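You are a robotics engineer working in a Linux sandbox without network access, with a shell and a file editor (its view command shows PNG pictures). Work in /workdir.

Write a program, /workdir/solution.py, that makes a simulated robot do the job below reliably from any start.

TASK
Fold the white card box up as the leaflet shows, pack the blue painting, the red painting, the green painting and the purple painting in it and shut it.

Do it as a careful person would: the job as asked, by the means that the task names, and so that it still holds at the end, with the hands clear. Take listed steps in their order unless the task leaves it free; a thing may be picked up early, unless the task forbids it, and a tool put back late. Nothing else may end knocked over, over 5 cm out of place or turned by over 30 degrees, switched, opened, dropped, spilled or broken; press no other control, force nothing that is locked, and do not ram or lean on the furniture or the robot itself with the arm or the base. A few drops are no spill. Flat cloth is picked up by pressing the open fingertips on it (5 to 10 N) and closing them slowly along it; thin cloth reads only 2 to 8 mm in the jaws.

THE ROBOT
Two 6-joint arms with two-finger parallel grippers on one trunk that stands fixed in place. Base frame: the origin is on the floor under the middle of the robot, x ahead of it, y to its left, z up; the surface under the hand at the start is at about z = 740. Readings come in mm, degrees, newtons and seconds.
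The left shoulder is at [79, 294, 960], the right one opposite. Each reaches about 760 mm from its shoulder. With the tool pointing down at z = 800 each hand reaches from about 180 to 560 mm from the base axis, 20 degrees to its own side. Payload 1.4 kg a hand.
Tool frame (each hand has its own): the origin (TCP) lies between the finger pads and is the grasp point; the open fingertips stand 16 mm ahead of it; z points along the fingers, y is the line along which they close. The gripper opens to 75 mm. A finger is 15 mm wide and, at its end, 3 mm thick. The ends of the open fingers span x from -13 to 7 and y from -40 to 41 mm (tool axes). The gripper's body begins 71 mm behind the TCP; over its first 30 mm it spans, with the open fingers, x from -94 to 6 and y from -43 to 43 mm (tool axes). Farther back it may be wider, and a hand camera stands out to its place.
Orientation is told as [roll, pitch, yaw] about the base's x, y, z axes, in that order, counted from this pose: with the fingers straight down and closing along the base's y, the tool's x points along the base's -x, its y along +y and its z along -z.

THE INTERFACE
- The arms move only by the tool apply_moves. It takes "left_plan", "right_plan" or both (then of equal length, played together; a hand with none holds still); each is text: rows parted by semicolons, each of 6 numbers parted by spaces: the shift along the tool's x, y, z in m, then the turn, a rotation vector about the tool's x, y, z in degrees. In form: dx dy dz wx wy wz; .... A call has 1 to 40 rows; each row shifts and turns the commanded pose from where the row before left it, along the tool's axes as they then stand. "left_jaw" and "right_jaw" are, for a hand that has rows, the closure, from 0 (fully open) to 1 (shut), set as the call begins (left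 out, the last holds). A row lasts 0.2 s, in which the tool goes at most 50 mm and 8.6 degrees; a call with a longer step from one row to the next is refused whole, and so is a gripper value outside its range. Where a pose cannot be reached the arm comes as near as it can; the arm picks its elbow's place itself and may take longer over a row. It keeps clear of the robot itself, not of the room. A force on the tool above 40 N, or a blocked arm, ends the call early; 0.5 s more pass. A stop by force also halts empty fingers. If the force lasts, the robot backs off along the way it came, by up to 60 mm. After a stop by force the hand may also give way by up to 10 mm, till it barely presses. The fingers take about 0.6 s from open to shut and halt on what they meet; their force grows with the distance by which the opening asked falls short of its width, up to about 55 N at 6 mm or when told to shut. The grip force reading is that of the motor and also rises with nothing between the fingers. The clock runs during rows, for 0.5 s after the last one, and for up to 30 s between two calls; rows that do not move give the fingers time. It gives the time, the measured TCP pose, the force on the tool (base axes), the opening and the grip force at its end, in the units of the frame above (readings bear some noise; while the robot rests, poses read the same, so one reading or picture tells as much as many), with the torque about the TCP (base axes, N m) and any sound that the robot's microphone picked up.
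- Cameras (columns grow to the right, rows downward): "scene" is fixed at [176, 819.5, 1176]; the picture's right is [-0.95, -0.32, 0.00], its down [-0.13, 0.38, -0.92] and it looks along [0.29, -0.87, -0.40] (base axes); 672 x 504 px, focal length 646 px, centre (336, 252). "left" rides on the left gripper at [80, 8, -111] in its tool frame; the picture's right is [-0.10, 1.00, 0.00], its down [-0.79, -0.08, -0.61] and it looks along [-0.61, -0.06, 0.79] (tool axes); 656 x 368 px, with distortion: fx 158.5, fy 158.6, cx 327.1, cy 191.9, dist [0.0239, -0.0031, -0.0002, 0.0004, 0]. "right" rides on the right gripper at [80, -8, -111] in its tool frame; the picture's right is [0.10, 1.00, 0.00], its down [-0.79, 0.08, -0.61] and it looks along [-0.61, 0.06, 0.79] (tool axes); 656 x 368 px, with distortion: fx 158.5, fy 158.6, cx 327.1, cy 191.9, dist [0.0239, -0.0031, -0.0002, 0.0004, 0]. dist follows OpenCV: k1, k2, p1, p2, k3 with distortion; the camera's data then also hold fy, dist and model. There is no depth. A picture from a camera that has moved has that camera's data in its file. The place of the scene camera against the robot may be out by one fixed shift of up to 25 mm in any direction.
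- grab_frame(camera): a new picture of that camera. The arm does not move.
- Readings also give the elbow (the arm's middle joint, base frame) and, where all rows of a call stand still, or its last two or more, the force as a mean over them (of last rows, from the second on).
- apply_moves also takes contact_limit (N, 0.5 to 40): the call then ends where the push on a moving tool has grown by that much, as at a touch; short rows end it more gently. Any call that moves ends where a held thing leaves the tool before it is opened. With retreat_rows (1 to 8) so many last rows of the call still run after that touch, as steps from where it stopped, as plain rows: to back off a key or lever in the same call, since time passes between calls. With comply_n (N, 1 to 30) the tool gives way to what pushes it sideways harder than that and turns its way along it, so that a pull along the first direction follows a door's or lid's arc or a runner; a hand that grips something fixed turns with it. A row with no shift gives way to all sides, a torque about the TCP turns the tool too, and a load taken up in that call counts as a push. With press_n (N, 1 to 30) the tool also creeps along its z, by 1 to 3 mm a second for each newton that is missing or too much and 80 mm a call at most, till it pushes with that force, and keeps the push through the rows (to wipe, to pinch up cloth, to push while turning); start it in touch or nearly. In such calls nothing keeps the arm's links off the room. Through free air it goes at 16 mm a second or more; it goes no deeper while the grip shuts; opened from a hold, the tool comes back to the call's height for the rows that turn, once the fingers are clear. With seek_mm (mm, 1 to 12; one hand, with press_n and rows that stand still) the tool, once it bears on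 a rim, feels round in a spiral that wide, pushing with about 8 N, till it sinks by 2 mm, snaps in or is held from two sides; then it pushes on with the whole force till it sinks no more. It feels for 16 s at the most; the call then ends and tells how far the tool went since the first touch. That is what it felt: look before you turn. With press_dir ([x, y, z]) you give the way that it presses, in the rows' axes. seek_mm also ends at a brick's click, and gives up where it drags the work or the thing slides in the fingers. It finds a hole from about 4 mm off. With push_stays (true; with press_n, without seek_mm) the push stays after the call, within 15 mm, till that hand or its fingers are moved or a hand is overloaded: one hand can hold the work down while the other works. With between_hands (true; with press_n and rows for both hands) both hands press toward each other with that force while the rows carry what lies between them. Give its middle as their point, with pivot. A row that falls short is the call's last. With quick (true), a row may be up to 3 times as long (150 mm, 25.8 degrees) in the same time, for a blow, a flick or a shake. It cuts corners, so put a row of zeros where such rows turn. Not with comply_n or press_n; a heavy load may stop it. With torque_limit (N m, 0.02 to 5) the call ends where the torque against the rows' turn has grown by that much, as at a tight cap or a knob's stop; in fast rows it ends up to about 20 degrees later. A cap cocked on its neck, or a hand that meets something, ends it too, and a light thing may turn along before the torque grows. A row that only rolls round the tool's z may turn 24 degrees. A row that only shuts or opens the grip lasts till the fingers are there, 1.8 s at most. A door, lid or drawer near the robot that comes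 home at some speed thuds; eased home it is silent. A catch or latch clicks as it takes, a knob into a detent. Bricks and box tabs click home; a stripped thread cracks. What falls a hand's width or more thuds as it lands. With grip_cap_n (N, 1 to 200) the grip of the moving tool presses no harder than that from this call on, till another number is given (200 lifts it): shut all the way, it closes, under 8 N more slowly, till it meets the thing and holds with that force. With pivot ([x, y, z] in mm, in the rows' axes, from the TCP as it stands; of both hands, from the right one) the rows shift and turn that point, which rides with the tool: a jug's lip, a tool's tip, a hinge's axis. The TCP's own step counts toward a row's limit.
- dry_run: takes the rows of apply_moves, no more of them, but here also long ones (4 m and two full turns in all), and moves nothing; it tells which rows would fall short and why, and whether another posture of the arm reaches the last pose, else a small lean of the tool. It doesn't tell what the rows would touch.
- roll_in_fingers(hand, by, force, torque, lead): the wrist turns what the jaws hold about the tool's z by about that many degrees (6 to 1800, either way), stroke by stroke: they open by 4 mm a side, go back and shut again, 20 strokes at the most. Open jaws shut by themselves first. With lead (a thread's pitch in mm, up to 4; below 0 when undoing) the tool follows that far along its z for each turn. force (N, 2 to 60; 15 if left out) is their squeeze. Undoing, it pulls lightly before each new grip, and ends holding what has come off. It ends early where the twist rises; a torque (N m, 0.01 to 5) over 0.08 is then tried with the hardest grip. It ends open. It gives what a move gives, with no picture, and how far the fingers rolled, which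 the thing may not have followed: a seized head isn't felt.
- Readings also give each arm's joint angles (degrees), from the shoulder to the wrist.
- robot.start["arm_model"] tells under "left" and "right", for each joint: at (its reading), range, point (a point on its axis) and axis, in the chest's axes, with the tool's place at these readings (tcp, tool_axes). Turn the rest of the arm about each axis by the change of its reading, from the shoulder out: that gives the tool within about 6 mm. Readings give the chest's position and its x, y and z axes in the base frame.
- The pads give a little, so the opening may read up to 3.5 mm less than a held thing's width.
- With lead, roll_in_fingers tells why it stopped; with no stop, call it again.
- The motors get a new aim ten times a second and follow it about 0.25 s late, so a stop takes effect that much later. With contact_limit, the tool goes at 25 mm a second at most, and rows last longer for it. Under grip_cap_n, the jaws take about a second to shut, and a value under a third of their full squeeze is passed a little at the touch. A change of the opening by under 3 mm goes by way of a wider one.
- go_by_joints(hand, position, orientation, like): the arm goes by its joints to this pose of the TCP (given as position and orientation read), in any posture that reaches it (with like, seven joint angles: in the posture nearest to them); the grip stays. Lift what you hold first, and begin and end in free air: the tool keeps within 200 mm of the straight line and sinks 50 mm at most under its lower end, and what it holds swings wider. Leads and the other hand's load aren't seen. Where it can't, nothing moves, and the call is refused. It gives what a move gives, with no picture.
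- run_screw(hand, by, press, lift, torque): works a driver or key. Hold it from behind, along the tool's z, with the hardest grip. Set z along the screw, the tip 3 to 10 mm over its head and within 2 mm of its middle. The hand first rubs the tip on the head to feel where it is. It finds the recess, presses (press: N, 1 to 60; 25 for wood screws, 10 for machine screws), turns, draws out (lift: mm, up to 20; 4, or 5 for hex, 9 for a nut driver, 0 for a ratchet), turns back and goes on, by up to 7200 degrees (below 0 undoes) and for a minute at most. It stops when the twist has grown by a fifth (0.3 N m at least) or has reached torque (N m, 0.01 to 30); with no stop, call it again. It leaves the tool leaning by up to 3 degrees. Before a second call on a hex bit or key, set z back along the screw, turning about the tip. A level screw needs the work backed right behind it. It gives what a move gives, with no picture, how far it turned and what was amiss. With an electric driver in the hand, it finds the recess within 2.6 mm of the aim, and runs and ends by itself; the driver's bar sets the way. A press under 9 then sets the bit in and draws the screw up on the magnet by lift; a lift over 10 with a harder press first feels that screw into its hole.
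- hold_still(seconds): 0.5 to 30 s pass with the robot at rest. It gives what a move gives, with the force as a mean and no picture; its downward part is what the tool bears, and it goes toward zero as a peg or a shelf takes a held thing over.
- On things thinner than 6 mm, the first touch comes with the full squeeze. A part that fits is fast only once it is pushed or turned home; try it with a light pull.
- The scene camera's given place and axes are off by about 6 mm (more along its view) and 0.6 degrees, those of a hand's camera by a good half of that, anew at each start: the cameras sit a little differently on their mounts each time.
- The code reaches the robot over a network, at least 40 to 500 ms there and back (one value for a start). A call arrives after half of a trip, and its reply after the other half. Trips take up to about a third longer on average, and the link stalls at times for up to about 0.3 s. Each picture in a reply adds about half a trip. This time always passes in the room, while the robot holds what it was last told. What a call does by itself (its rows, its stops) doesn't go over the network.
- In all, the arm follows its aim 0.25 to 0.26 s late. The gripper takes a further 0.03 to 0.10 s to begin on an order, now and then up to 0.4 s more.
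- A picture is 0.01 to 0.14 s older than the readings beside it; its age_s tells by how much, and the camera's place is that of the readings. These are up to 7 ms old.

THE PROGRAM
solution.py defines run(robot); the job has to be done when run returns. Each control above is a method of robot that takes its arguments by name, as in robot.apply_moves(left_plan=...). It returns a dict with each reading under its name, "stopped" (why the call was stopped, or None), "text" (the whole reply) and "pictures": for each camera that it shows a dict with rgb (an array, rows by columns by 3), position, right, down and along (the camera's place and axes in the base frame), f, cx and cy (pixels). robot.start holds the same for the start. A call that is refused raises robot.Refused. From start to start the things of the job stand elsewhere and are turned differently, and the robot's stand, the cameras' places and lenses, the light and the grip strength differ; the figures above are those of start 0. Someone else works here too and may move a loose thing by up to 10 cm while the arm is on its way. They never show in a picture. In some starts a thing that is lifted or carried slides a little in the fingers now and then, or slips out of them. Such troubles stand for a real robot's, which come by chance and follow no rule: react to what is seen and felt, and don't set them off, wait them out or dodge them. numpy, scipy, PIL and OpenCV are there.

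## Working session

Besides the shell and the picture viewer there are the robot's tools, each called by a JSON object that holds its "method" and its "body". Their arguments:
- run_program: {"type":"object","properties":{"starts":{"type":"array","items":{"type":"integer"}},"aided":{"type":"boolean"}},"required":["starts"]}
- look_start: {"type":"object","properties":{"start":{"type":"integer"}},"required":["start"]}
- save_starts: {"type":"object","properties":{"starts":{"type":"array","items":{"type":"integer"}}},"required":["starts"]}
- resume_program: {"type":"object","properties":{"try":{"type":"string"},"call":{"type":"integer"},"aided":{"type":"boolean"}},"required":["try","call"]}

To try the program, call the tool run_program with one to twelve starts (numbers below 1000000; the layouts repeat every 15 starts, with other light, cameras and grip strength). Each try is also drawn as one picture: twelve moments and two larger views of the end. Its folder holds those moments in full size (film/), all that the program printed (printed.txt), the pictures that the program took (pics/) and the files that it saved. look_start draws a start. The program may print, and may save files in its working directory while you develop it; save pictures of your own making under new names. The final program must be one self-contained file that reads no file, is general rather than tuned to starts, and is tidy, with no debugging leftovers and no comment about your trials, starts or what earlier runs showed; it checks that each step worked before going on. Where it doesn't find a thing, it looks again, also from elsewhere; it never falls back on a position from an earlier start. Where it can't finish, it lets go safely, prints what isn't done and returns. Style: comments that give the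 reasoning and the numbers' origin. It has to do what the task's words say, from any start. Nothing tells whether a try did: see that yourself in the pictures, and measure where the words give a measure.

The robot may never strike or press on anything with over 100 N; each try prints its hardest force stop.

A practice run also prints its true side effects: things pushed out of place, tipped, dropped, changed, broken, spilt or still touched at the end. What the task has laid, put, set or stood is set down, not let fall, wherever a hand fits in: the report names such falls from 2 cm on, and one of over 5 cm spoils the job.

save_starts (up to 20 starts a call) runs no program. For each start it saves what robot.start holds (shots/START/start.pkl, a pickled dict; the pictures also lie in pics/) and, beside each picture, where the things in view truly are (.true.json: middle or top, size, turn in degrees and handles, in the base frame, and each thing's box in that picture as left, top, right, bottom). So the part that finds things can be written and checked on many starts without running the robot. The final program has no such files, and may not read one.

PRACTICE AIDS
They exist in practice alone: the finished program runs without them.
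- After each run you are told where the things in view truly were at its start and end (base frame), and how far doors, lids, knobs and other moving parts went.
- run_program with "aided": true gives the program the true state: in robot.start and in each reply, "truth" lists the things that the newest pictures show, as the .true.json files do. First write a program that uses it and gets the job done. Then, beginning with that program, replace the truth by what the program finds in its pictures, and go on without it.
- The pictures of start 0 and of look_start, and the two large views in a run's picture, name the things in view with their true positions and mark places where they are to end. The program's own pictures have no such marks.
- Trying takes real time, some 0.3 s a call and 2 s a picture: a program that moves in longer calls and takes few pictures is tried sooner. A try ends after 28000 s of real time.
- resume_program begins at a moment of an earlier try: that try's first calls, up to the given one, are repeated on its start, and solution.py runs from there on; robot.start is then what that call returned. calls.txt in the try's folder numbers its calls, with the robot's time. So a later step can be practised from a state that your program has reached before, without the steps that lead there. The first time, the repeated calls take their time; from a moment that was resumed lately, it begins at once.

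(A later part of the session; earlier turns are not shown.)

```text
Trying again, as the box is not to be seen.
Trying again, as the box is not to be seen.
Not done: shut the box (it did not work in 12 goes).

start 51: the program ran to its end; ended at 1392 s after 683 calls; force stops 0; side effects: none; picture: runs/074_start51/film.png
truly, at the start (base frame, mm): white card box middle [467.0, -80.0, 741.0], turned -57.0 degrees; blue painting middle [434.0, 198.0, 748.0], turned 174.0 degrees; white card box inside top [468.0, -79.0, 743.0], turned -57.0 degrees; red painting middle [338.0, -288.0, 748.0], turned 157.0 degrees; green painting middle [305.0, 204.0, 748.0], turned -74.0 degrees; purple painting middle [558.0, -308.0, 748.0], turned 132.0 degrees; white card box left side middle [406.0, 15.0, 741.0], turned to 0.0 degrees (shut 90.0, open 0.0); white card box left front ear middle [327.0, -35.0, 741.0], turned to -0.0 degrees (shut 90.0, open 0.0); white card box left back ear middle [482.0, 64.0, 741.0], turned to 0.0 degrees (shut 90.0, open 0.0); white card box inner wall middle [349.0, -155.0, 741.0], turned to 0.0 degrees (shut 90.0, open 0.0); white card box wall top middle [369.0, -142.0, 741.0], turned to -0.0 degrees (shut 90.0, open 0.0); white card box front wall middle [390.0, -129.0, 741.0], turned to -0.0 degrees (shut 90.0, open 0.0); white card box left lid wing middle [562.0, 103.0, 741.0], turned to 0.0 degrees (shut 90.0, open 0.0); white card box back wall middle [543.0, -31.0, 741.0], turned to -0.0 degrees (shut 90.0, open 0.0); white card box right front ear middle [449.0, -225.0, 741.0], turned to -0.0 degrees (shut 90.0, open 0.0); white card box lid middle [615.0, 15.0, 741.0], turned to -0.0 degrees (shut 90.0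, open 0.0)
truly, at the end (base frame, mm): white card box middle [405.0, -37.0, 741.0], turned 0.0 degrees; gold roller middle [376.0, 479.0, 761.0], turned 37.0 degrees; silver roller middle [441.0, 490.0, 761.0], turned 8.0 degrees; roller rest middle [446.0, 490.0, 746.0], turned -90.0 degrees; hand wheel middle [514.0, 490.0, 769.0], turned 180.0 degrees; white card box left front ear middle [341.0, -103.0, 763.0], turned to 89.5 degrees (shut 90.0, open 0.0); white card box wall top middle [405.0, -103.0, 785.0], turned to 90.0 degrees (shut 90.0, open 0.0); white card box front wall middle [406.0, -106.0, 763.0], turned to 89.3 degrees (shut 90.0, open 0.0); white card box inner wall middle [405.0, -99.0, 763.0], turned to 89.1 degrees (shut 90.0, open 0.0); yellow divider middle [373.0, -675.0, 785.0], turned -90.0 degrees; red divider middle [415.0, -675.0, 785.0], turned -90.0 degrees; blue divider middle [455.0, -675.0, 785.0], turned -90.0 degrees; white card box left side middle [313.0, -37.0, 763.0], turned to 89.6 degrees (shut 90.0, open 0.0); white card box left lid wing middle [321.0, -33.0, 765.0], turned to 102.2 degrees (shut 90.0, open 0.0); divider rack middle [456.0, -675.0, 751.0], turned -90.0 degrees; white card box lid middle [405.0, -30.0, 781.0], turned to 94.9 degrees (shut 90.0, open 0.0)
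truly, parts that move: white card box left side turns from 90 (shut) to 0 (open) degrees: 0 at the start, 0 to 156.4 on the way, 89.6 at the end; white card box left front ear turns from 90 (shut) to 0 (open) degrees: -0 at the start, -61.8 to 163.4 on the way, 89.5 at the end; white card box left back ear turns from 90 (shut) to 0 (open) degrees: 0 at the start, -61.8 to 165.2 on the way, 89.4 at the end; white card box inner wall turns from 90 (shut) to 0 (open) degrees: 0 at the start, -0.4 to 109.6 on the way, 89.1 at the end; white card box wall top turns from 90 (shut) to 0 (open) degrees: -0 at the start, -0.8 to 98.4 on the way, 90 at the end; white card box front wall turns from 90 (shut) to 0 (open) degrees: -0 at the start, -3.5 to 90.9 on the way, 89.3 at the end; white card box left lid wing turns from 90 (shut) to 0 (open) degrees: 0 at the start, -0.1 to 172 on the way, 102.2 at the end; white card box back wall turns from 90 (shut) to 0 (open) degrees: -0 at the start, -2 to 90.6 on the way, 88.1 at the end
The box is folded, packed and shut.

start 52: the program ran to its end; ended at 1154 s after 660 calls; force stops 0; side effects: none; picture: runs/074_start52/film.png
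truly, at the start (base frame, mm): white card box middle [393.0, 11.0, 741.0], turned -110.0 degrees; blue painting middle [491.0, 309.0, 748.0], turned -37.0 degrees; white card box inside top [395.0, 11.0, 743.0], turned -110.0 degrees; red painting middle [422.0, -237.0, 748.0], turned 59.0 degrees; green painting middle [634.0, 142.0, 748.0], turned -37.0 degrees; purple painting middle [321.0, -185.0, 748.0], turned 87.0 degrees; yellow divider middle [373.0, -575.0, 785.0], turned -90.0 degrees; white card box left front ear middle [345.0, 149.0, 741.0], turned to -0.0 degrees (shut 90.0, open 0.0); white card box inner wall middle [262.0, 60.0, 741.0], turned to -0.0 degrees (shut 90.0, open 0.0); white card box wall top middle [285.0, 51.0, 741.0], turned to -0.0 degrees (shut 90.0, open 0.0); white card box front wall middle [308.0, 43.0, 741.0], turned to -0.0 degrees (shut 90.0, open 0.0); red divider middle [415.0, -575.0, 785.0], turned -90.0 degrees; white card box left side middle [432.0, 118.0, 741.0], turned to 0.0 degrees (shut 90.0, open 0.0); blue divider middle [455.0, -575.0, 785.0], turned -90.0 degrees; red divider middle [497.0, -575.0, 785.0], turned -90.0 degrees; divider rack middle [456.0, -575.0, 751.0], turned -90.0 degrees
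truly, at the end (base frame, mm): yellow divider middle [373.0, -575.0, 785.0], turned -90.0 degrees; red divider middle [415.0, -575.0, 785.0], turned -90.0 degrees; gold roller middle [376.0, 579.0, 761.0], turned 37.0 degrees; blue divider middle [455.0, -575.0, 785.0], turned -90.0 degrees; silver roller middle [441.0, 590.0, 761.0], turned 8.0 degrees; divider rack middle [456.0, -575.0, 751.0], turned -90.0 degrees; red divider middle [497.0, -575.0, 785.0], turned -90.0 degrees; roller rest middle [446.0, 590.0, 746.0], turned -90.0 degrees; white card box wall top middle [415.0, -113.0, 785.0], turned to 87.6 degrees (shut 90.0, open 0.0); white card box front wall middle [415.0, -116.0, 763.0], turned to 89.3 degrees (shut 90.0, open 0.0); white card box inner wall middle [415.0, -109.0, 764.0], turned to 91.6 degrees (shut 90.0, open 0.0); yellow divider middle [539.0, -575.0, 785.0], turned -90.0 degrees; hand wheel middle [514.0, 590.0, 769.0], turned 180.0 degrees; white card box left side middle [324.0, -46.0, 763.0], turned to 89.7 degrees (shut 90.0, open 0.0); white card box left lid wing middle [330.0, -41.0, 765.0], turned to 96.7 degrees (shut 90.0, open 0.0); white card box lid middle [415.0, -39.0, 781.0], turned to 95.5 degrees (shut 90.0, open 0.0)
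truly, parts that move: white card box left front ear turns from 90 (shut) to 0 (open) degrees: -0 at the start, -35.4 to 162 on the way, 89.5 at the end; white card box inner wall turns from 90 (shut) to 0 (open) degrees: -0 at the start, -0 to 109.6 on the way, 91.6 at the end; white card box wall top turns from 90 (shut) to 0 (open) degrees: -0 at the start, -0.5 to 98.4 on the way, 87.6 at the end; white card box front wall turns from 90 (shut) to 0 (open) degrees: -0 at the start, -1.8 to 90.7 on the way, 89.3 at the end; white card box left side turns from 90 (shut) to 0 (open) degrees: 0 at the start, -0.1 to 148.8 on the way, 89.7 at the end; white card box right side turns from 90 (shut) to 0 (open) degrees: 0 at the start, -0.1 to 150.3 on the way, 88.9 at the end; white card box right front ear turns from 90 (shut) to 0 (open) degrees: -0 at the start, -41.8 to 162.8 on the way, 89.5 at the end; white card box back wall turns from 90 (shut) to 0 (open) degrees: -0 at the start, -2.5 to 90.6 on the way, 87.4 at the end
Trying again, as the blue painting is not in the fingers.
The box is folded, packed and shut.

start 53: the program ran to its end; ended at 172 s after 167 calls; force stops 0; side effects: none; picture: runs/074_start53/film.png
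truly, at the start (base frame, mm): white card box middle [465.0, 70.0, 741.0], turned -79.0 degrees; blue painting middle [616.0, 289.0, 748.0], turned 116.0 degrees; white card box inside top [467.0, 70.0, 743.0], turned -79.0 degrees; red painting middle [475.0, -248.0, 748.0], turned 107.0 degrees; green painting middle [414.0, 404.0, 748.0], turned 158.0 degrees; purple painting middle [424.0, -136.0, 748.0], turned -13.0 degrees; white card box left front ear middle [352.0, 162.0, 741.0], turned to -0.0 degrees (shut 90.0, open 0.0); white card box right front ear middle [396.0, -59.0, 741.0], turned to -0.0 degrees (shut 90.0, open 0.0); white card box left side middle [443.0, 181.0, 741.0], turned to 0.0 degrees (shut 90.0, open 0.0); white card box inner wall middle [328.0, 42.0, 741.0], turned to 0.0 degrees (shut 90.0, open 0.0); white card box wall top middle [352.0, 47.0, 741.0], turned to -0.0 degrees (shut 90.0, open 0.0); white card box front wall middle [376.0, 52.0, 741.0], turned to -0.0 degrees (shut 90.0, open 0.0); white card box right side middle [487.0, -41.0, 741.0], turned to 0.0 degrees (shut 90.0, open 0.0); white card box left back ear middle [532.0, 198.0, 741.0], turned to 0.0 degrees (shut 90.0, open 0.0); white card box back wall middle [554.0, 87.0, 741.0], turned to -0.0 degrees (shut 90.0, open 0.0); white card box right back ear middle [575.0, -24.0, 741.0], turned to 0.0 degrees (shut 90.0, open 0.0)
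truly, at the end (base frame, mm): white card box middle [465.0, 70.0, 741.0], turned -79.0 degrees; blue painting middle [700.0, 313.0, 748.0], turned 117.0 degrees; white card box inside top [467.0, 70.0, 743.0], turned -79.0 degrees; red painting middle [475.0, -248.0, 748.0], turned 107.0 degrees; green painting middle [414.0, 404.0, 748.0], turned 158.0 degrees; purple painting middle [424.0, -136.0, 748.0], turned -13.0 degrees; yellow divider middle [373.0, -525.0, 785.0], turned -90.0 degrees; red divider middle [415.0, -525.0, 785.0], turned -90.0 degrees; blue divider middle [455.0, -525.0, 785.0], turned -90.0 degrees; divider rack middle [456.0, -525.0, 751.0], turned -90.0 degrees; red divider middle [497.0, -525.0, 785.0], turned -90.0 degrees; white card box left front ear middle [352.0, 162.0, 741.0], turned to -0.0 degrees (shut 90.0, open 0.0); white card box left side middle [443.0, 181.0, 741.0], turned to 0.0 degrees (shut 90.0, open 0.0); yellow divider middle [539.0, -525.0, 785.0], turned -90.0 degrees; gold roller middle [376.0, 629.0, 761.0], turned 37.0 degrees; silver roller middle [441.0, 640.0, 761.0], turned 8.0 degrees
truly, parts that move: white card box left front ear turns from 90 (shut) to 0 (open) degrees: -0 at the start, -0 to -0 on the way, -0 at the end; white card box right front ear turns from 90 (shut) to 0 (open) degrees: -0 at the start, -0 to -0 on the way, -0 at the end; white card box left side turns from 90 (shut) to 0 (open) degrees: 0 at the start, 0 to 0 on the way, 0 at the end; white card box inner wall turns from 90 (shut) to 0 (open) degrees: 0 at the start, 0 to 0 on the way, 0 at the end; white card box wall top turns from 90 (shut) to 0 (open) degrees: -0 at the start, -0 to -0 on the way, -0 at the end; white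 card box front wall turns from 90 (shut) to 0 (open) degrees: -0 at the start, -0 to -0 on the way, -0 at the end; white card box right side turns from 90 (shut) to 0 (open) degrees: 0 at the start, 0 to 0 on the way, 0 at the end; white card box left back ear turns from 90 (shut) to 0 (open) degrees: 0 at the start, 0 to 0 on the way, 0 at the end
Trying again, as the blue painting is not in the fingers.
Trying again, as a place is out of the left arm's reach.
Trying again, as a place is out of the left arm's reach.
Trying again, as a place is out of the left arm's reach.
Trying again, as a place is out of the left arm's reach.
Trying again, as a place is out of the left arm's reach.
Trying again, as a place is out of the left arm's reach.
Trying again, as a place is out of the left arm's reach.
Trying again, as a place is out of the left arm's reach.
Trying again, as a place is out of the left arm's reach.
Trying again, as a place is out of the left arm's reach.
Trying again, as a place is out of the left arm's reach.
Trying again, as a place is out of the left arm's reach.
Trying again, as a place is out of the left arm's reach.
Trying again, as a place is out of the left arm's reach.
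Not done: move the paintings aside; fold the side walls up; turn the ears in; roll the front wall over; fold the wings up; fold the flap up; crease the back wall; pack the paintings; shut the box (it did not work in 15 goes).

start 54: the program ran to its end; ended at 1566 s after 853 calls; force stops 13, the hardest at 40 N; side effects: none; picture: runs/074_start54/film.png
truly, at the start (base frame, mm): white card box middle [470.0, -21.0, 741.0], turned -124.0 degrees; blue painting middle [395.0, 325.0, 748.0], turned -26.0 degrees; white card box inside top [471.0, -22.0, 743.0], turned -124.0 degrees; red painting middle [350.0, -296.0, 748.0], turned -84.0 degrees; green painting middle [451.0, 218.0, 748.0], turned 0.0 degrees; purple painting middle [579.0, -347.0, 748.0], turned -142.0 degrees; white card box inner wall middle [354.0, 58.0, 741.0], turned to 0.0 degrees (shut 90.0, open 0.0); white card box wall top middle [374.0, 44.0, 741.0], turned to -0.0 degrees (shut 90.0, open 0.0); white card box front wall middle [395.0, 30.0, 741.0], turned to -0.0 degrees (shut 90.0, open 0.0); white card box right side middle [406.0, -114.0, 741.0], turned to 0.0 degrees (shut 90.0, open 0.0); white card box right front ear middle [330.0, -62.0, 741.0], turned to -0.0 degrees (shut 90.0, open 0.0); white card box right back ear middle [481.0, -165.0, 741.0], turned to 0.0 degrees (shut 90.0, open 0.0); white card box left front ear middle [457.0, 125.0, 741.0], turned to -0.0 degrees (shut 90.0, open 0.0); white card box right lid wing middle [559.0, -207.0, 741.0], turned to 0.0 degrees (shut 90.0, open 0.0); white card box left side middle [534.0, 73.0, 741.0], turned to 0.0 degrees (shut 90.0, open 0.0); white card box back wall middle [545.0,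 -72.0, 741.0], turned to -0.0 degrees (shut 90.0, open 0.0)
truly, at the end (base frame, mm): white card box middle [399.0, -46.0, 741.0], turned 0.0 degrees; blue painting middle [364.0, -47.0, 751.0], turned 92.0 degrees; red painting middle [433.0, -46.0, 751.0], turned 89.0 degrees; green painting middle [366.0, -48.0, 767.0], turned 94.0 degrees; purple painting middle [433.0, -46.0, 767.0], turned -89.0 degrees; white card box lid flap middle [397.0, 182.0, 827.0], turned to 48.9 degrees (shut 90.0, open 0.0); gold roller middle [426.0, 529.0, 761.0], turned 37.0 degrees; white card box left lid wing middle [313.0, 116.0, 796.0], turned to 97.5 degrees (shut 90.0, open 0.0); silver roller middle [491.0, 540.0, 761.0], turned 8.0 degrees; yellow divider middle [423.0, -625.0, 785.0], turned -90.0 degrees; white card box left front ear middle [335.0, -112.0, 763.0], turned to 89.5 degrees (shut 90.0, open 0.0); white card box lid middle [398.0, 122.0, 781.0], turned to 14.9 degrees (shut 90.0, open 0.0); white card box wall top middle [399.0, -112.0, 785.0], turned to 88.4 degrees (shut 90.0, open 0.0); roller rest middle [496.0, 540.0, 746.0], turned -90.0 degrees; white card box front wall middle [399.0, -115.0, 763.0], turned to 89.3 degrees (shut 90.0, open 0.0); white card box inner wall middle [399.0, -108.0, 764.0], turned to 90.7 degrees (shut 90.0, open 0.0)
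truly, parts that move: white card box inner wall turns from 90 (shut) to 0 (open) degrees: 0 at the start, -0.2 to 109.4 on the way, 90.7 at the end; white card box wall top turns from 90 (shut) to 0 (open) degrees: -0 at the start, -0.5 to 98.4 on the way, 88.4 at the end; white card box front wall turns from 90 (shut) to 0 (open) degrees: -0 at the start, -2.2 to 91 on the way, 89.3 at the end; white card box right side turns from 90 (shut) to 0 (open) degrees: 0 at the start, -0.1 to 147.5 on the way, 89 at the end; white card box right front ear turns from 90 (shut) to 0 (open) degrees: -0 at the start, -30.2 to 163.5 on the way, 89.5 at the end; white card box right back ear turns from 90 (shut) to 0 (open) degrees: 0 at the start, -30.2 to 164.9 on the way, 88.2 at the end; white card box left front ear turns from 90 (shut) to 0 (open) degrees: -0 at the start, -34.9 to 163.3 on the way, 89.5 at the end; white card box right lid wing turns from 90 (shut) to 0 (open) degrees: 0 at the start, -0.1 to 172 on the way, 96.8 at the end
Trying again, as the card slipped off the fingertip.
Trying again, as stopped in row 5 (left hand): the force on the tool passed its limit at 40 N (the readings are from after the stop); the commanded pose is now the measured one.
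Trying again, as stopped in row 4 (left hand): the force on the tool passed its limit at 40 N (the readings are from after the stop); the commanded pose is now the measured one.
Trying again, as stopped in row 15 (left hand): the force on the tool passed its limit at 40 N (the readings are from after the stop); the commanded pose is now the measured one.
Trying again, as stopped in row 16 (left hand): the force on the tool passed its limit at 40 N (the readings are from after the stop); the commanded pose is now the measured one.
Trying again, as stopped in row 16 (left hand): the force on the tool passed its limit at 40 N (the readings are from after the stop); the commanded pose is now the measured one.
Trying again, as stopped in row 16 (left hand): the force on the tool passed its limit at 40 N (the readings are from after the stop); the commanded pose is now the measured one.
Trying again, as stopped in row 16 (left hand): the force on the tool passed its limit at 40 N (the readings are from after the stop); the commanded pose is now the measured one.
Trying again, as stopped in row 16 (left hand): the force on the tool passed its limit at 40 N (the readings are from after the stop); the commanded pose is now the measured one.
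Trying again, as stopped in row 16 (left hand): the force on the tool passed its limit at 40 N (the readings are from after the stop); the commanded pose is now the measured one.
Trying again, as stopped in row 16 (left hand): the force on the tool passed its limit at 40 N (the readings are from after the stop); the commanded pose is now the measured one.
Trying again, as stopped in row 15 (left hand): the force on the tool passed its limit at 40 N (the readings are from after the stop); the commanded pose is now the measured one.
Trying again, as stopped in row 17 (left hand): the force on the tool passed its limit at 40 N (the readings are from after the stop); the commanded pose is now the measured one.
Trying again, as stopped in row 15 (left hand): the force on the tool passed its limit at 40 N (the readings are from after the stop); the commanded pose is now the measured one.
Not done: shut the box (it did not work in 12 goes).

start 55: the program ran to its end; ended at 1285 s after 701 calls; force stops 0; side effects: none; picture: runs/074_start55/film.png
truly, at the start (base frame, mm): white card box middle [409.0, -18.0, 741.0], turned -79.0 degrees; blue painting middle [331.0, 164.0, 748.0], turned 169.0 degrees; white card box inside top [410.0, -17.0, 743.0], turned -79.0 degrees; red painting middle [345.0, -243.0, 748.0], turned -155.0 degrees; green painting middle [403.0, 275.0, 748.0], turned -48.0 degrees; purple painting middle [489.0, -228.0, 748.0], turned 155.0 degrees; white card box left front ear middle [296.0, 76.0, 741.0], turned to -0.0 degrees (shut 90.0, open 0.0); white card box left side middle [387.0, 93.0, 741.0], turned to 0.0 degrees (shut 90.0, open 0.0); white card box front wall middle [320.0, -35.0, 741.0], turned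 to -0.0 degrees (shut 90.0, open 0.0); white card box left back ear middle [476.0, 110.0, 741.0], turned to 0.0 degrees (shut 90.0, open 0.0); white card box wall top middle [295.0, -39.0, 741.0], turned to -0.0 degrees (shut 90.0, open 0.0); white card box inner wall middle [271.0, -44.0, 741.0], turned to -0.0 degrees (shut 90.0, open 0.0); white card box right front ear middle [339.0, -146.0, 741.0], turned to -0.0 degrees (shut 90.0, open 0.0); white card box back wall middle [498.0, -1.0, 741.0], turned to -0.0 degrees (shut 90.0, open 0.0); white card box right side middle [430.0, -129.0, 741.0], turned to 0.0 degrees (shut 90.0, open 0.0); white card box left lid wing middle [565.0, 117.0, 741.0], turned to 0.0 degrees (shut 90.0, open 0.0)
truly, at the end (base frame, mm): white card box middle [419.0, -45.0, 741.0], turned -2.0 degrees; yellow divider middle [373.0, -575.0, 785.0], turned -90.0 degrees; red divider middle [415.0, -575.0, 785.0], turned -90.0 degrees; gold roller middle [376.0, 579.0, 761.0], turned 37.0 degrees; blue divider middle [455.0, -575.0, 785.0], turned -90.0 degrees; silver roller middle [441.0, 590.0, 761.0], turned 8.0 degrees; divider rack middle [456.0, -575.0, 751.0], turned -90.0 degrees; red divider middle [497.0, -575.0, 785.0], turned -90.0 degrees; roller rest middle [446.0, 590.0, 746.0], turned -90.0 degrees; white card box left front ear middle [352.0, -109.0, 763.0], turned to 89.5 degrees (shut 90.0, open 0.0); white card box wall top middle [417.0, -111.0, 785.0], turned to 87.9 degrees (shut 90.0, open 0.0); white card box front wall middle [417.0, -115.0, 763.0], turned to 89.3 degrees (shut 90.0, open 0.0); hand wheel middle [514.0, 590.0, 769.0], turned 180.0 degrees; white card box inner wall middle [417.0, -107.0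, 764.0], turned to 91.2 degrees (shut 90.0, open 0.0); yellow divider middle [539.0, -575.0, 785.0], turned -90.0 degrees; white card box left side middle [327.0, -42.0, 763.0], turned to 89.6 degrees (shut 90.0, open 0.0)
truly, parts that move: white card box left front ear turns from 90 (shut) to 0 (open) degrees: -0 at the start, -30.5 to 162.4 on the way, 89.5 at the end; white card box left side turns from 90 (shut) to 0 (open) degrees: 0 at the start, -0.1 to 147.5 on the way, 89.6 at the end; white card box front wall turns from 90 (shut) to 0 (open) degrees: -0 at the start, -3 to 90.9 on the way, 89.3 at the end; white card box left back ear turns from 90 (shut) to 0 (open) degrees: 0 at the start, -30.5 to 165.5 on the way, 89.7 at the end; white card box wall top turns from 90 (shut) to 0 (open) degrees: -0 at the start, -0.4 to 98.9 on the way, 87.9 at the end; white card box inner wall turns from 90 (shut) to 0 (open) degrees: -0 at the start, -0 to 109.4 on the way, 91.2 at the end; white card box right front ear turns from 90 (shut) to 0 (open) degrees: -0 at the start, -27.9 to 162.9 on the way, 89.5 at the end; white card box back wall turns from 90 (shut) to 0 (open) degrees: -0 at the start, -2.2 to 90.6 on the way, 87.3 at the end
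Trying again, as stopped in row 3 (right hand): the held thing left the tool; the commanded pose is now the measured one.
Trying again, as the card slipped off the fingertip.
The box is folded, packed and shut.

start 56: the program ran to its end; ended at 1304 s after 642 calls; force stops 0; side effects: none; picture: runs/074_start56/film.png
truly, at the start (base frame, mm): white card box middle [419.0, 59.0, 741.0], turned -93.0 degrees; blue painting middle [480.0, 423.0, 748.0], turned 13.0 degrees; white card box inside top [421.0, 59.0, 743.0], turned -93.0 degrees; red painting middle [381.0, -156.0, 748.0], turned -24.0 degrees; green painting middle [660.0, 245.0, 748.0], turned 160.0 degrees; purple painting middle [558.0, -181.0, 748.0], turned 65.0 degrees; yellow divider middle [373.0, -525.0, 785.0], turned -90.0 degrees; white card box left front ear middle [332.0, 176.0, 741.0], turned to -0.0 degrees (shut 90.0, open 0.0); red divider middle [415.0, -525.0, 785.0], turned -90.0 degrees; white card box left side middle [424.0, 172.0, 741.0], turned to 0.0 degrees (shut 90.0, open 0.0); blue divider middle [455.0, -525.0, 785.0], turned -90.0 degrees; white card box wall top middle [304.0, 64.0, 741.0], turned to -0.0 degrees (shut 90.0, open 0.0); white card box front wall middle [329.0, 63.0, 741.0], turned to -0.0 degrees (shut 90.0, open 0.0); white card box inner wall middle [279.0, 66.0, 741.0], turned to 0.0 degrees (shut 90.0, open 0.0); divider rack middle [456.0, -525.0, 751.0], turned -90.0 degrees; red divider middle [497.0, -525.0, 785.0], turned -90.0 degrees
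truly, at the end (base frame, mm): white card box middle [405.0, -45.0, 741.0], turned -1.0 degrees; white card box inside top [405.0, -43.0, 743.0], turned -1.0 degrees; yellow divider middle [373.0, -525.0, 785.0], turned -90.0 degrees; red divider middle [415.0, -525.0, 785.0], turned -90.0 degrees; blue divider middle [455.0, -525.0, 785.0], turned -90.0 degrees; divider rack middle [456.0, -525.0, 751.0], turned -90.0 degrees; red divider middle [497.0, -525.0, 785.0], turned -90.0 degrees; gold roller middle [376.0, 629.0, 761.0], turned 37.0 degrees; yellow divider middle [539.0, -525.0, 785.0], turned -90.0 degrees; white card box left front ear middle [339.0, -109.0, 763.0], turned to 89.5 degrees (shut 90.0, open 0.0); white card box wall top middle [404.0, -111.0, 785.0], turned to 87.9 degrees (shut 90.0, open 0.0); white card box front wall middle [404.0, -114.0, 763.0], turned to 89.3 degrees (shut 90.0, open 0.0); white card box inner wall middle [404.0, -107.0, 764.0], turned to 91.1 degrees (shut 90.0, open 0.0); silver roller middle [441.0, 640.0, 761.0], turned 8.0 degrees; roller rest middle [446.0, 640.0, 746.0], turned -90.0 degrees; white card box left side middle [314.0, -42.0, 763.0], turned to 89.6 degrees (shut 90.0, open 0.0)
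truly, parts that move: white card box left front ear turns from 90 (shut) to 0 (open) degrees: -0 at the start, -34.8 to 162.5 on the way, 89.5 at the end; white card box left side turns from 90 (shut) to 0 (open) degrees: 0 at the start, 0 to 148.7 on the way, 89.6 at the end; white card box wall top turns from 90 (shut) to 0 (open) degrees: -0 at the start, -0.5 to 98.9 on the way, 87.9 at the end; white card box front wall turns from 90 (shut) to 0 (open) degrees: -0 at the start, -1.7 to 91 on the way, 89.3 at the end; white card box inner wall turns from 90 (shut) to 0 (open) degrees: 0 at the start, -0.3 to 110.4 on the way, 91.1 at the end; white card box back wall turns from 90 (shut) to 0 (open) degrees: -0 at the start, -2.6 to 90.6 on the way, 87.9 at the end; white card box right side turns from 90 (shut) to 0 (open) degrees: 0 at the start, 0 to 147.1 on the way, 88.9 at the end; white card box left back ear turns from 90 (shut) to 0 (open) degrees: 0 at the start, -34.7 to 165.5 on the way, 89.4 at the end
The box is folded, packed and shut.
```

```bash
cd /workdir; ls runs/074_start48; ls runs/074_start48/pics | wc -l; head -20 runs/074_start48/calls.txt; cat dev/mk.sh; wc -l dev/p_*.py
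```

```text
calls.txt
film
film.png
pics
printed.txt
solution.py
382
1 0.2 s grab_frame
2 0.5 s grab_frame
3 5.0 s apply_moves
4 5.1 s grab_frame
5 5.5 s grab_frame
6 7.7 s apply_moves
7 10.8 s apply_moves
8 10.9 s grab_frame
9 14.4 s apply_moves
10 14.6 s grab_frame
11 17.4 s apply_moves
12 17.6 s grab_frame
13 19.9 s apply_moves
14 20.0 s grab_frame
15 22.6 s apply_moves
16 22.8 s grab_frame
17 25.6 s apply_moves
18 25.7 s grab_frame
19 29.7 s apply_moves
20 29.8 s grab_frame
#!/bin/bash
# mk.sh [python lines]: dev build; mk.sh final: plain build
cd /workdir/dev; cat p_core.py p_see.py p_paint.py p_arm.py p_cal.py p_bench.py p_fold.py p_lid.py p_job.py > ../solution.py
if [ "$1" != final ]; then cat p_dev.py >> ../solution.py; for l in "$@"; do echo "$l" >> ../solution.py; done; fi; python3 -m py_compile ../solution.py
   340 dev/p_arm.py
   250 dev/p_bench.py
    87 dev/p_cal.py
   211 dev/p_core.py
   140 dev/p_dev.py
    49 dev/p_devmove.py
   349 dev/p_fold.py
   220 dev/p_job.py
   230 dev/p_lid.py
    56 dev/p_paint.py
    44 dev/p_script.py
   455 dev/p_see.py
  2431 total
```

View /workdir/runs/074_start48/film.png

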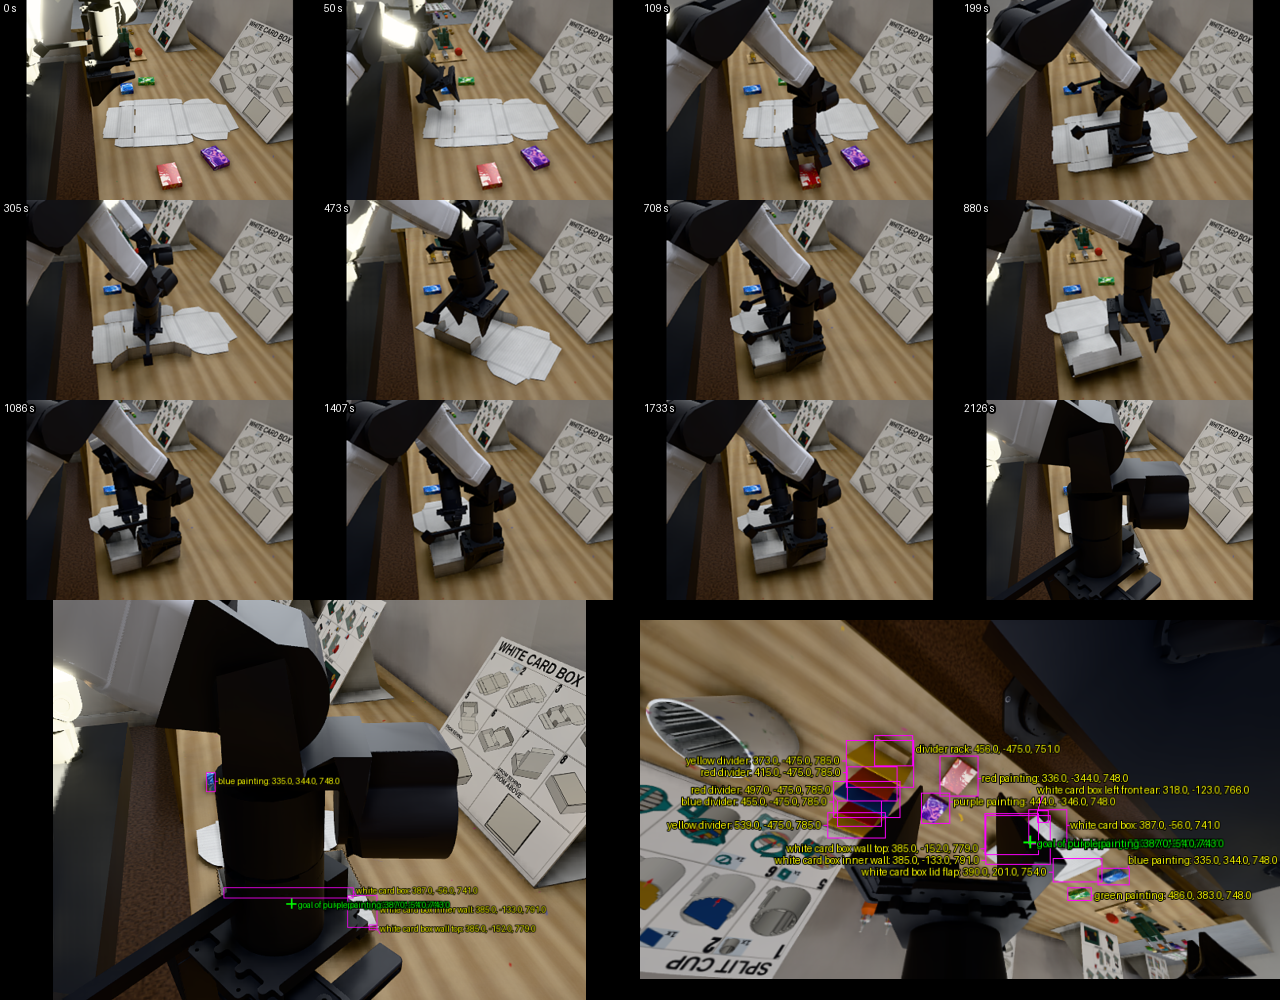

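```bash
cd /workdir/dev && cat p_job.py
```

```text
# ------------------------------------------------------------------------------------------------------------------- the job

# Each painting's x and z in the box: two stacks of two, with room for the wings beside them and for the fingers between them.
STACKS = {'blue': (-33, CARD), 'red': (33, CARD), 'green': (-33, CARD + PAINTING[2]), 'purple': (33, CARD + PAINTING[2])}


def work_width(x):
    """How far to each side the card swings at this distance from the robot, on its way between the places where it is worked."""
    return 305 if x < 465 else 330


class Job(Maker, Packer):
    """The steps in the leaflet's order. Each takes the next piece of its work in hand, and returns whether none was left.

    For each step the box is brought to a place (x, y, yaw) at which both arms reach their parts and keep clear of each other.
    """

    def there(self, x, y, yaw, mm=14, deg=6):
        """Whether the box is at this place; if not, it is taken there. The more goes that takes, the less exact it need be."""
        target, ease = flat_pose(x, y, yaw), np.interp(self.tries[x, y, yaw], [1, 4], [1, 2.2])
        if gone(self.B, target, 0) < mm * ease and abs(wrap(yaw_of(self.B) - yaw)) < deg * ease:
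            return True
        self.tries[x, y, yaw] += 1
        if max(self.angles[name] for name in SIDES) > 60:
            self.carry(target)
        else:
            self.drag(target)
        return False

    def short(self, name, good, enough):
        """Whether a crease wants more work. After two goes at it, less will do."""
        return self.angles[name] < (good if self.tries[name] < 2 else enough)

    def find_box(self):
        found = self.B is not None
        if not found:
            self.calibrate()
        return found

    def make_room(self):
        """Sets the paintings that are in the card's way down at the sides, the outermost first."""
        poses = {colour: self.seek(colour) for colour in STACKS}
        near = [colour for colour, P in poses.items() if np.abs(ap(P, CORNERS)[:, 1]).min() < work_width(P[0, 3])]
        if near:
            colour = max(near, key=lambda colour: abs(poses[colour][1, 3]))
            self.shift_painting(colour, self.free_spot(colour))
        return not near

    def free_spot(self, colour):
        """A place just outside the card's way, as other things may stand farther out, with room for the fingers round it."""
        P = self.paintings[colour]
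        others = [Q[:3, 3] for name, Q in self.paintings.items() if name != colour]
        card = np.vstack(outlines(placed(self.B, self.angles)))

        def merit(spot):
            room = min(cdist([spot], others).min() - 100, cdist([spot], card).min() - 75, 0)
            return 10 * room - 0.3 * spot[0] - 0.2 * np.linalg.norm(spot - P[:3, 3])
        spots = (np.array([x, (work_width(x) + 40) * np.sign(P[1, 3]), TABLE]) for x in range(345, 591, 35))
        return tf(None, max(spots, key=merit))

    def raise_pair(self, names, name, edge, width, along, strength, end):
        """The next move in raising two opposite panels: both are cracked, in turn, while they still lie flat; then one is folded."""
        flat = [pair for pair in (names, names[::-1]) if not self.gapes(pair[0]) and self.angles[pair[1]] < 15]
        if flat:
            pair = min(flat, key=self.tries.__getitem__)
            self.tries[pair] += 1
            self.crack(*pair, edge, width, along)
        else:
            # The other hand holds in line with the push, lest the box turn, and clear of the opposite panel when that is up.
            spots = self.spots(self.crease(name, along), np.array([-36, -42, -48]) - width / 2, [0])
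            self.fold(name, edge, strength, end, spots, along, firm=10)
            self.unsure += [(panel,) for panel in names if panel != name and self.angles[panel] > 15]

    def raise_sides(self):
        """The sides are worked where the blank lies, unless that is far from the middle; its lid's end is kept on the bench."""
        low = [name for name in SIDES if self.short(name, 81, 74)]
        place = (400, 0, -90) if yaw_of(self.B) < 0 else (435, 0, 90)
        if low and (any(map(self.gapes, SIDES)) or self.there(*place, 70, 22)):
            name = low[0]
            self.raise_pair(SIDES, name, edge=43.1, width=183, along=0, strength=4.0, end=156 if self.tries[name] else 154)
            # A side that is pressed over lays its ears on the flat card, which bends them backward.
            if self.angles[name] > 60:
                for ear in (ears[SIDES.index(name)] for ears in (EARS, HEELS)):
                    self.angles[ear] = -15.0
                    self.unsure.append((ear,))
        return not low

    def turn_ears(self):
        """The front wall will push the ears square, but the heels must stay so by themselves for the back wall to pass them."""
        low = [(name, end, place) for ear, heel, place in zip(EARS, HEELS, ((432, 55, -138), (432, -55, -42)))
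               for name, end, good, enough in ((ear, 164, 78, 70), (heel, 175, 87, 83)) if self.short(name, good, enough)]
        if low:
            name, end, place = low[0]
            if self.there(*place):
                self.tuck(name, end)
        return not low

    def lock_front(self):
        """The front is locked if it stays upright by itself and has clicked, or has stayed so through three more seatings."""
        upright, place = self.angles['front'] > 82, (385, -50, 5)
        if upright and (self.clicked or self.tries['reseat'] > 2):
            self.angles.update(front=89.5, top=82, inner=98, sideR=89, sideL=89, earR=89.6, earL=89.6)
            self.hidden = ('front', 'top', 'inner', *SIDES, *EARS)
            return True
        if self.clicked:
            # It has sprung open again, so its creases are to be looked at afresh.
            self.clicked, self.angles['top'] = False, 47
            self.expect(front=51, inner=50)
        elif upright:
            if self.there(*place, 25, 10):
                self.tries['reseat'] += 1
                self.reseat_front()
        elif self.angles['top'] > 25:
            if self.held or self.there(*place):
                self.roll_front()
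        elif self.gapes('front'):
            if self.held or self.there(*place):
                self.crease_roll()
        elif self.there(412, 85, -52):
            self.heave('front', [(30, -86), (45, -86)], 'left', 34)
        return False

    def raise_wings(self):
        """The wings must stay upright by themselves to pass inside the side walls, so they are pressed right flat."""
        low = [name for name in WINGS if self.short(name, 86, 80)]
        if low and self.there(310, 0, -90, 20):
            self.raise_pair(WINGS, low[0], edge=35.2, width=174, along=189, strength=4.4, end=174)
        return not low

    def raise_flap(self):
        """The flap is left at about 50 degrees: its spring against the front wall is what keeps the lid shut."""
        low = self.short('flap', 38, 30)
        if low and self.there(430, -180, 18, 20, 8):
            if self.gapes('flap'):
                self.fold('flap', 35.7, 3.6, 100, [(x, 160) for x in (-30, 0, 30)], upright=22)
            else:
                self.heave('flap', [(x, 254) for x in (-30, 0, 30)], 'right', 42)
        return not low

    def crease_back(self):
        low = self.short('back', 28, 20)
        if low and self.there(430, -180, 18, 25, 10):
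            self.raise_back()
        return not low

    def pack(self):
        """The box is packed with its lid away from the robot, where that is in neither hand's way.

        A painting counts as packed once the looks at it and at the box agree that it lies at its place.
        """
        for colour in list(STACKS)[len(self.packed):]:
            x, z = STACKS[colour]
            target = self.B @ tf(rot(Z, 90), [x, 2, z])
            if colour not in self.paintings or gone(self.paintings[colour], target, PAINTING[0] / 2) > 20:
                if self.there(420, 0, -90, 25, 10):
                    self.shift_painting(colour, target)
                return False
            self.packed.append(colour)
        return True

    def close(self):
        """The box is shut if its lid is seen to stay level with the hands off; only the tucked flap holds it so."""
        if self.angles['back'] > 78 and self.angles['back'] + self.angles['lid'] > 174:
            return True
        if self.angles['flap'] > 75:
            # It has sprung open again, so its creases are to be looked at afresh.
            self.expect(back=self.angles['back'], lid=self.angles['lid'])
            self.expect(flap=52)
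        elif self.there(400, -40, 0, 18):
            self.shut()
        return False

    def finish(self, step, goes):
        """Repeats a step until it has nothing left to do, looking at the box after each go."""
        folding, troubled = step not in (self.find_box, self.make_room, self.pack, self.close), False
        for _ in range(goes):
            try:
                if troubled:
                    self.recover()
                    troubled = False
                if (not folding or self.make_room()) and step():
                    return
                if step != self.make_room:
                    self.look()
            except Moved:
                continue
            except Trouble as trouble:
                print('Trying again, as %s.' % trouble)
                troubled = True
        raise Trouble('it did not work in %d goes' % goes)

    def recover(self):
        """Frees the hands and takes stock of the box and the loose paintings."""
        self.back_off()
        if self.B is not None:
            self.look()
            self.notice(set(HUES) - set(self.packed))


def run(robot):
    job = Job(robot)
    # Each step is allowed about three times the goes that it needs when nothing goes wrong.
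    steps = [('find the box', job.find_box, 6), ('move the paintings aside', job.make_room, 15),
             ('fold the side walls up', job.raise_sides, 18), ('turn the ears in', job.turn_ears, 24),
             ('roll the front wall over', job.lock_front, 21), ('fold the wings up', job.raise_wings, 18),
             ('fold the flap up', job.raise_flap, 14), ('crease the back wall', job.crease_back, 8),
             ('pack the paintings', job.pack, 20), ('shut the box', job.close, 12)]
    try:
        while steps:
            job.finish(*steps[0][1:])
            del steps[0]
        print('The box is folded, packed and shut.')
    except (Trouble, robot.Refused) as trouble:
        print('Not done: %s (%s).' % ('; '.join(what for what, _, _ in steps), trouble))
        with contextlib.suppress(robot.Refused):
            job.back_off()
    with contextlib.suppress(Trouble, robot.Refused):
        job.travel(PARK, BOTH_OPEN)
```

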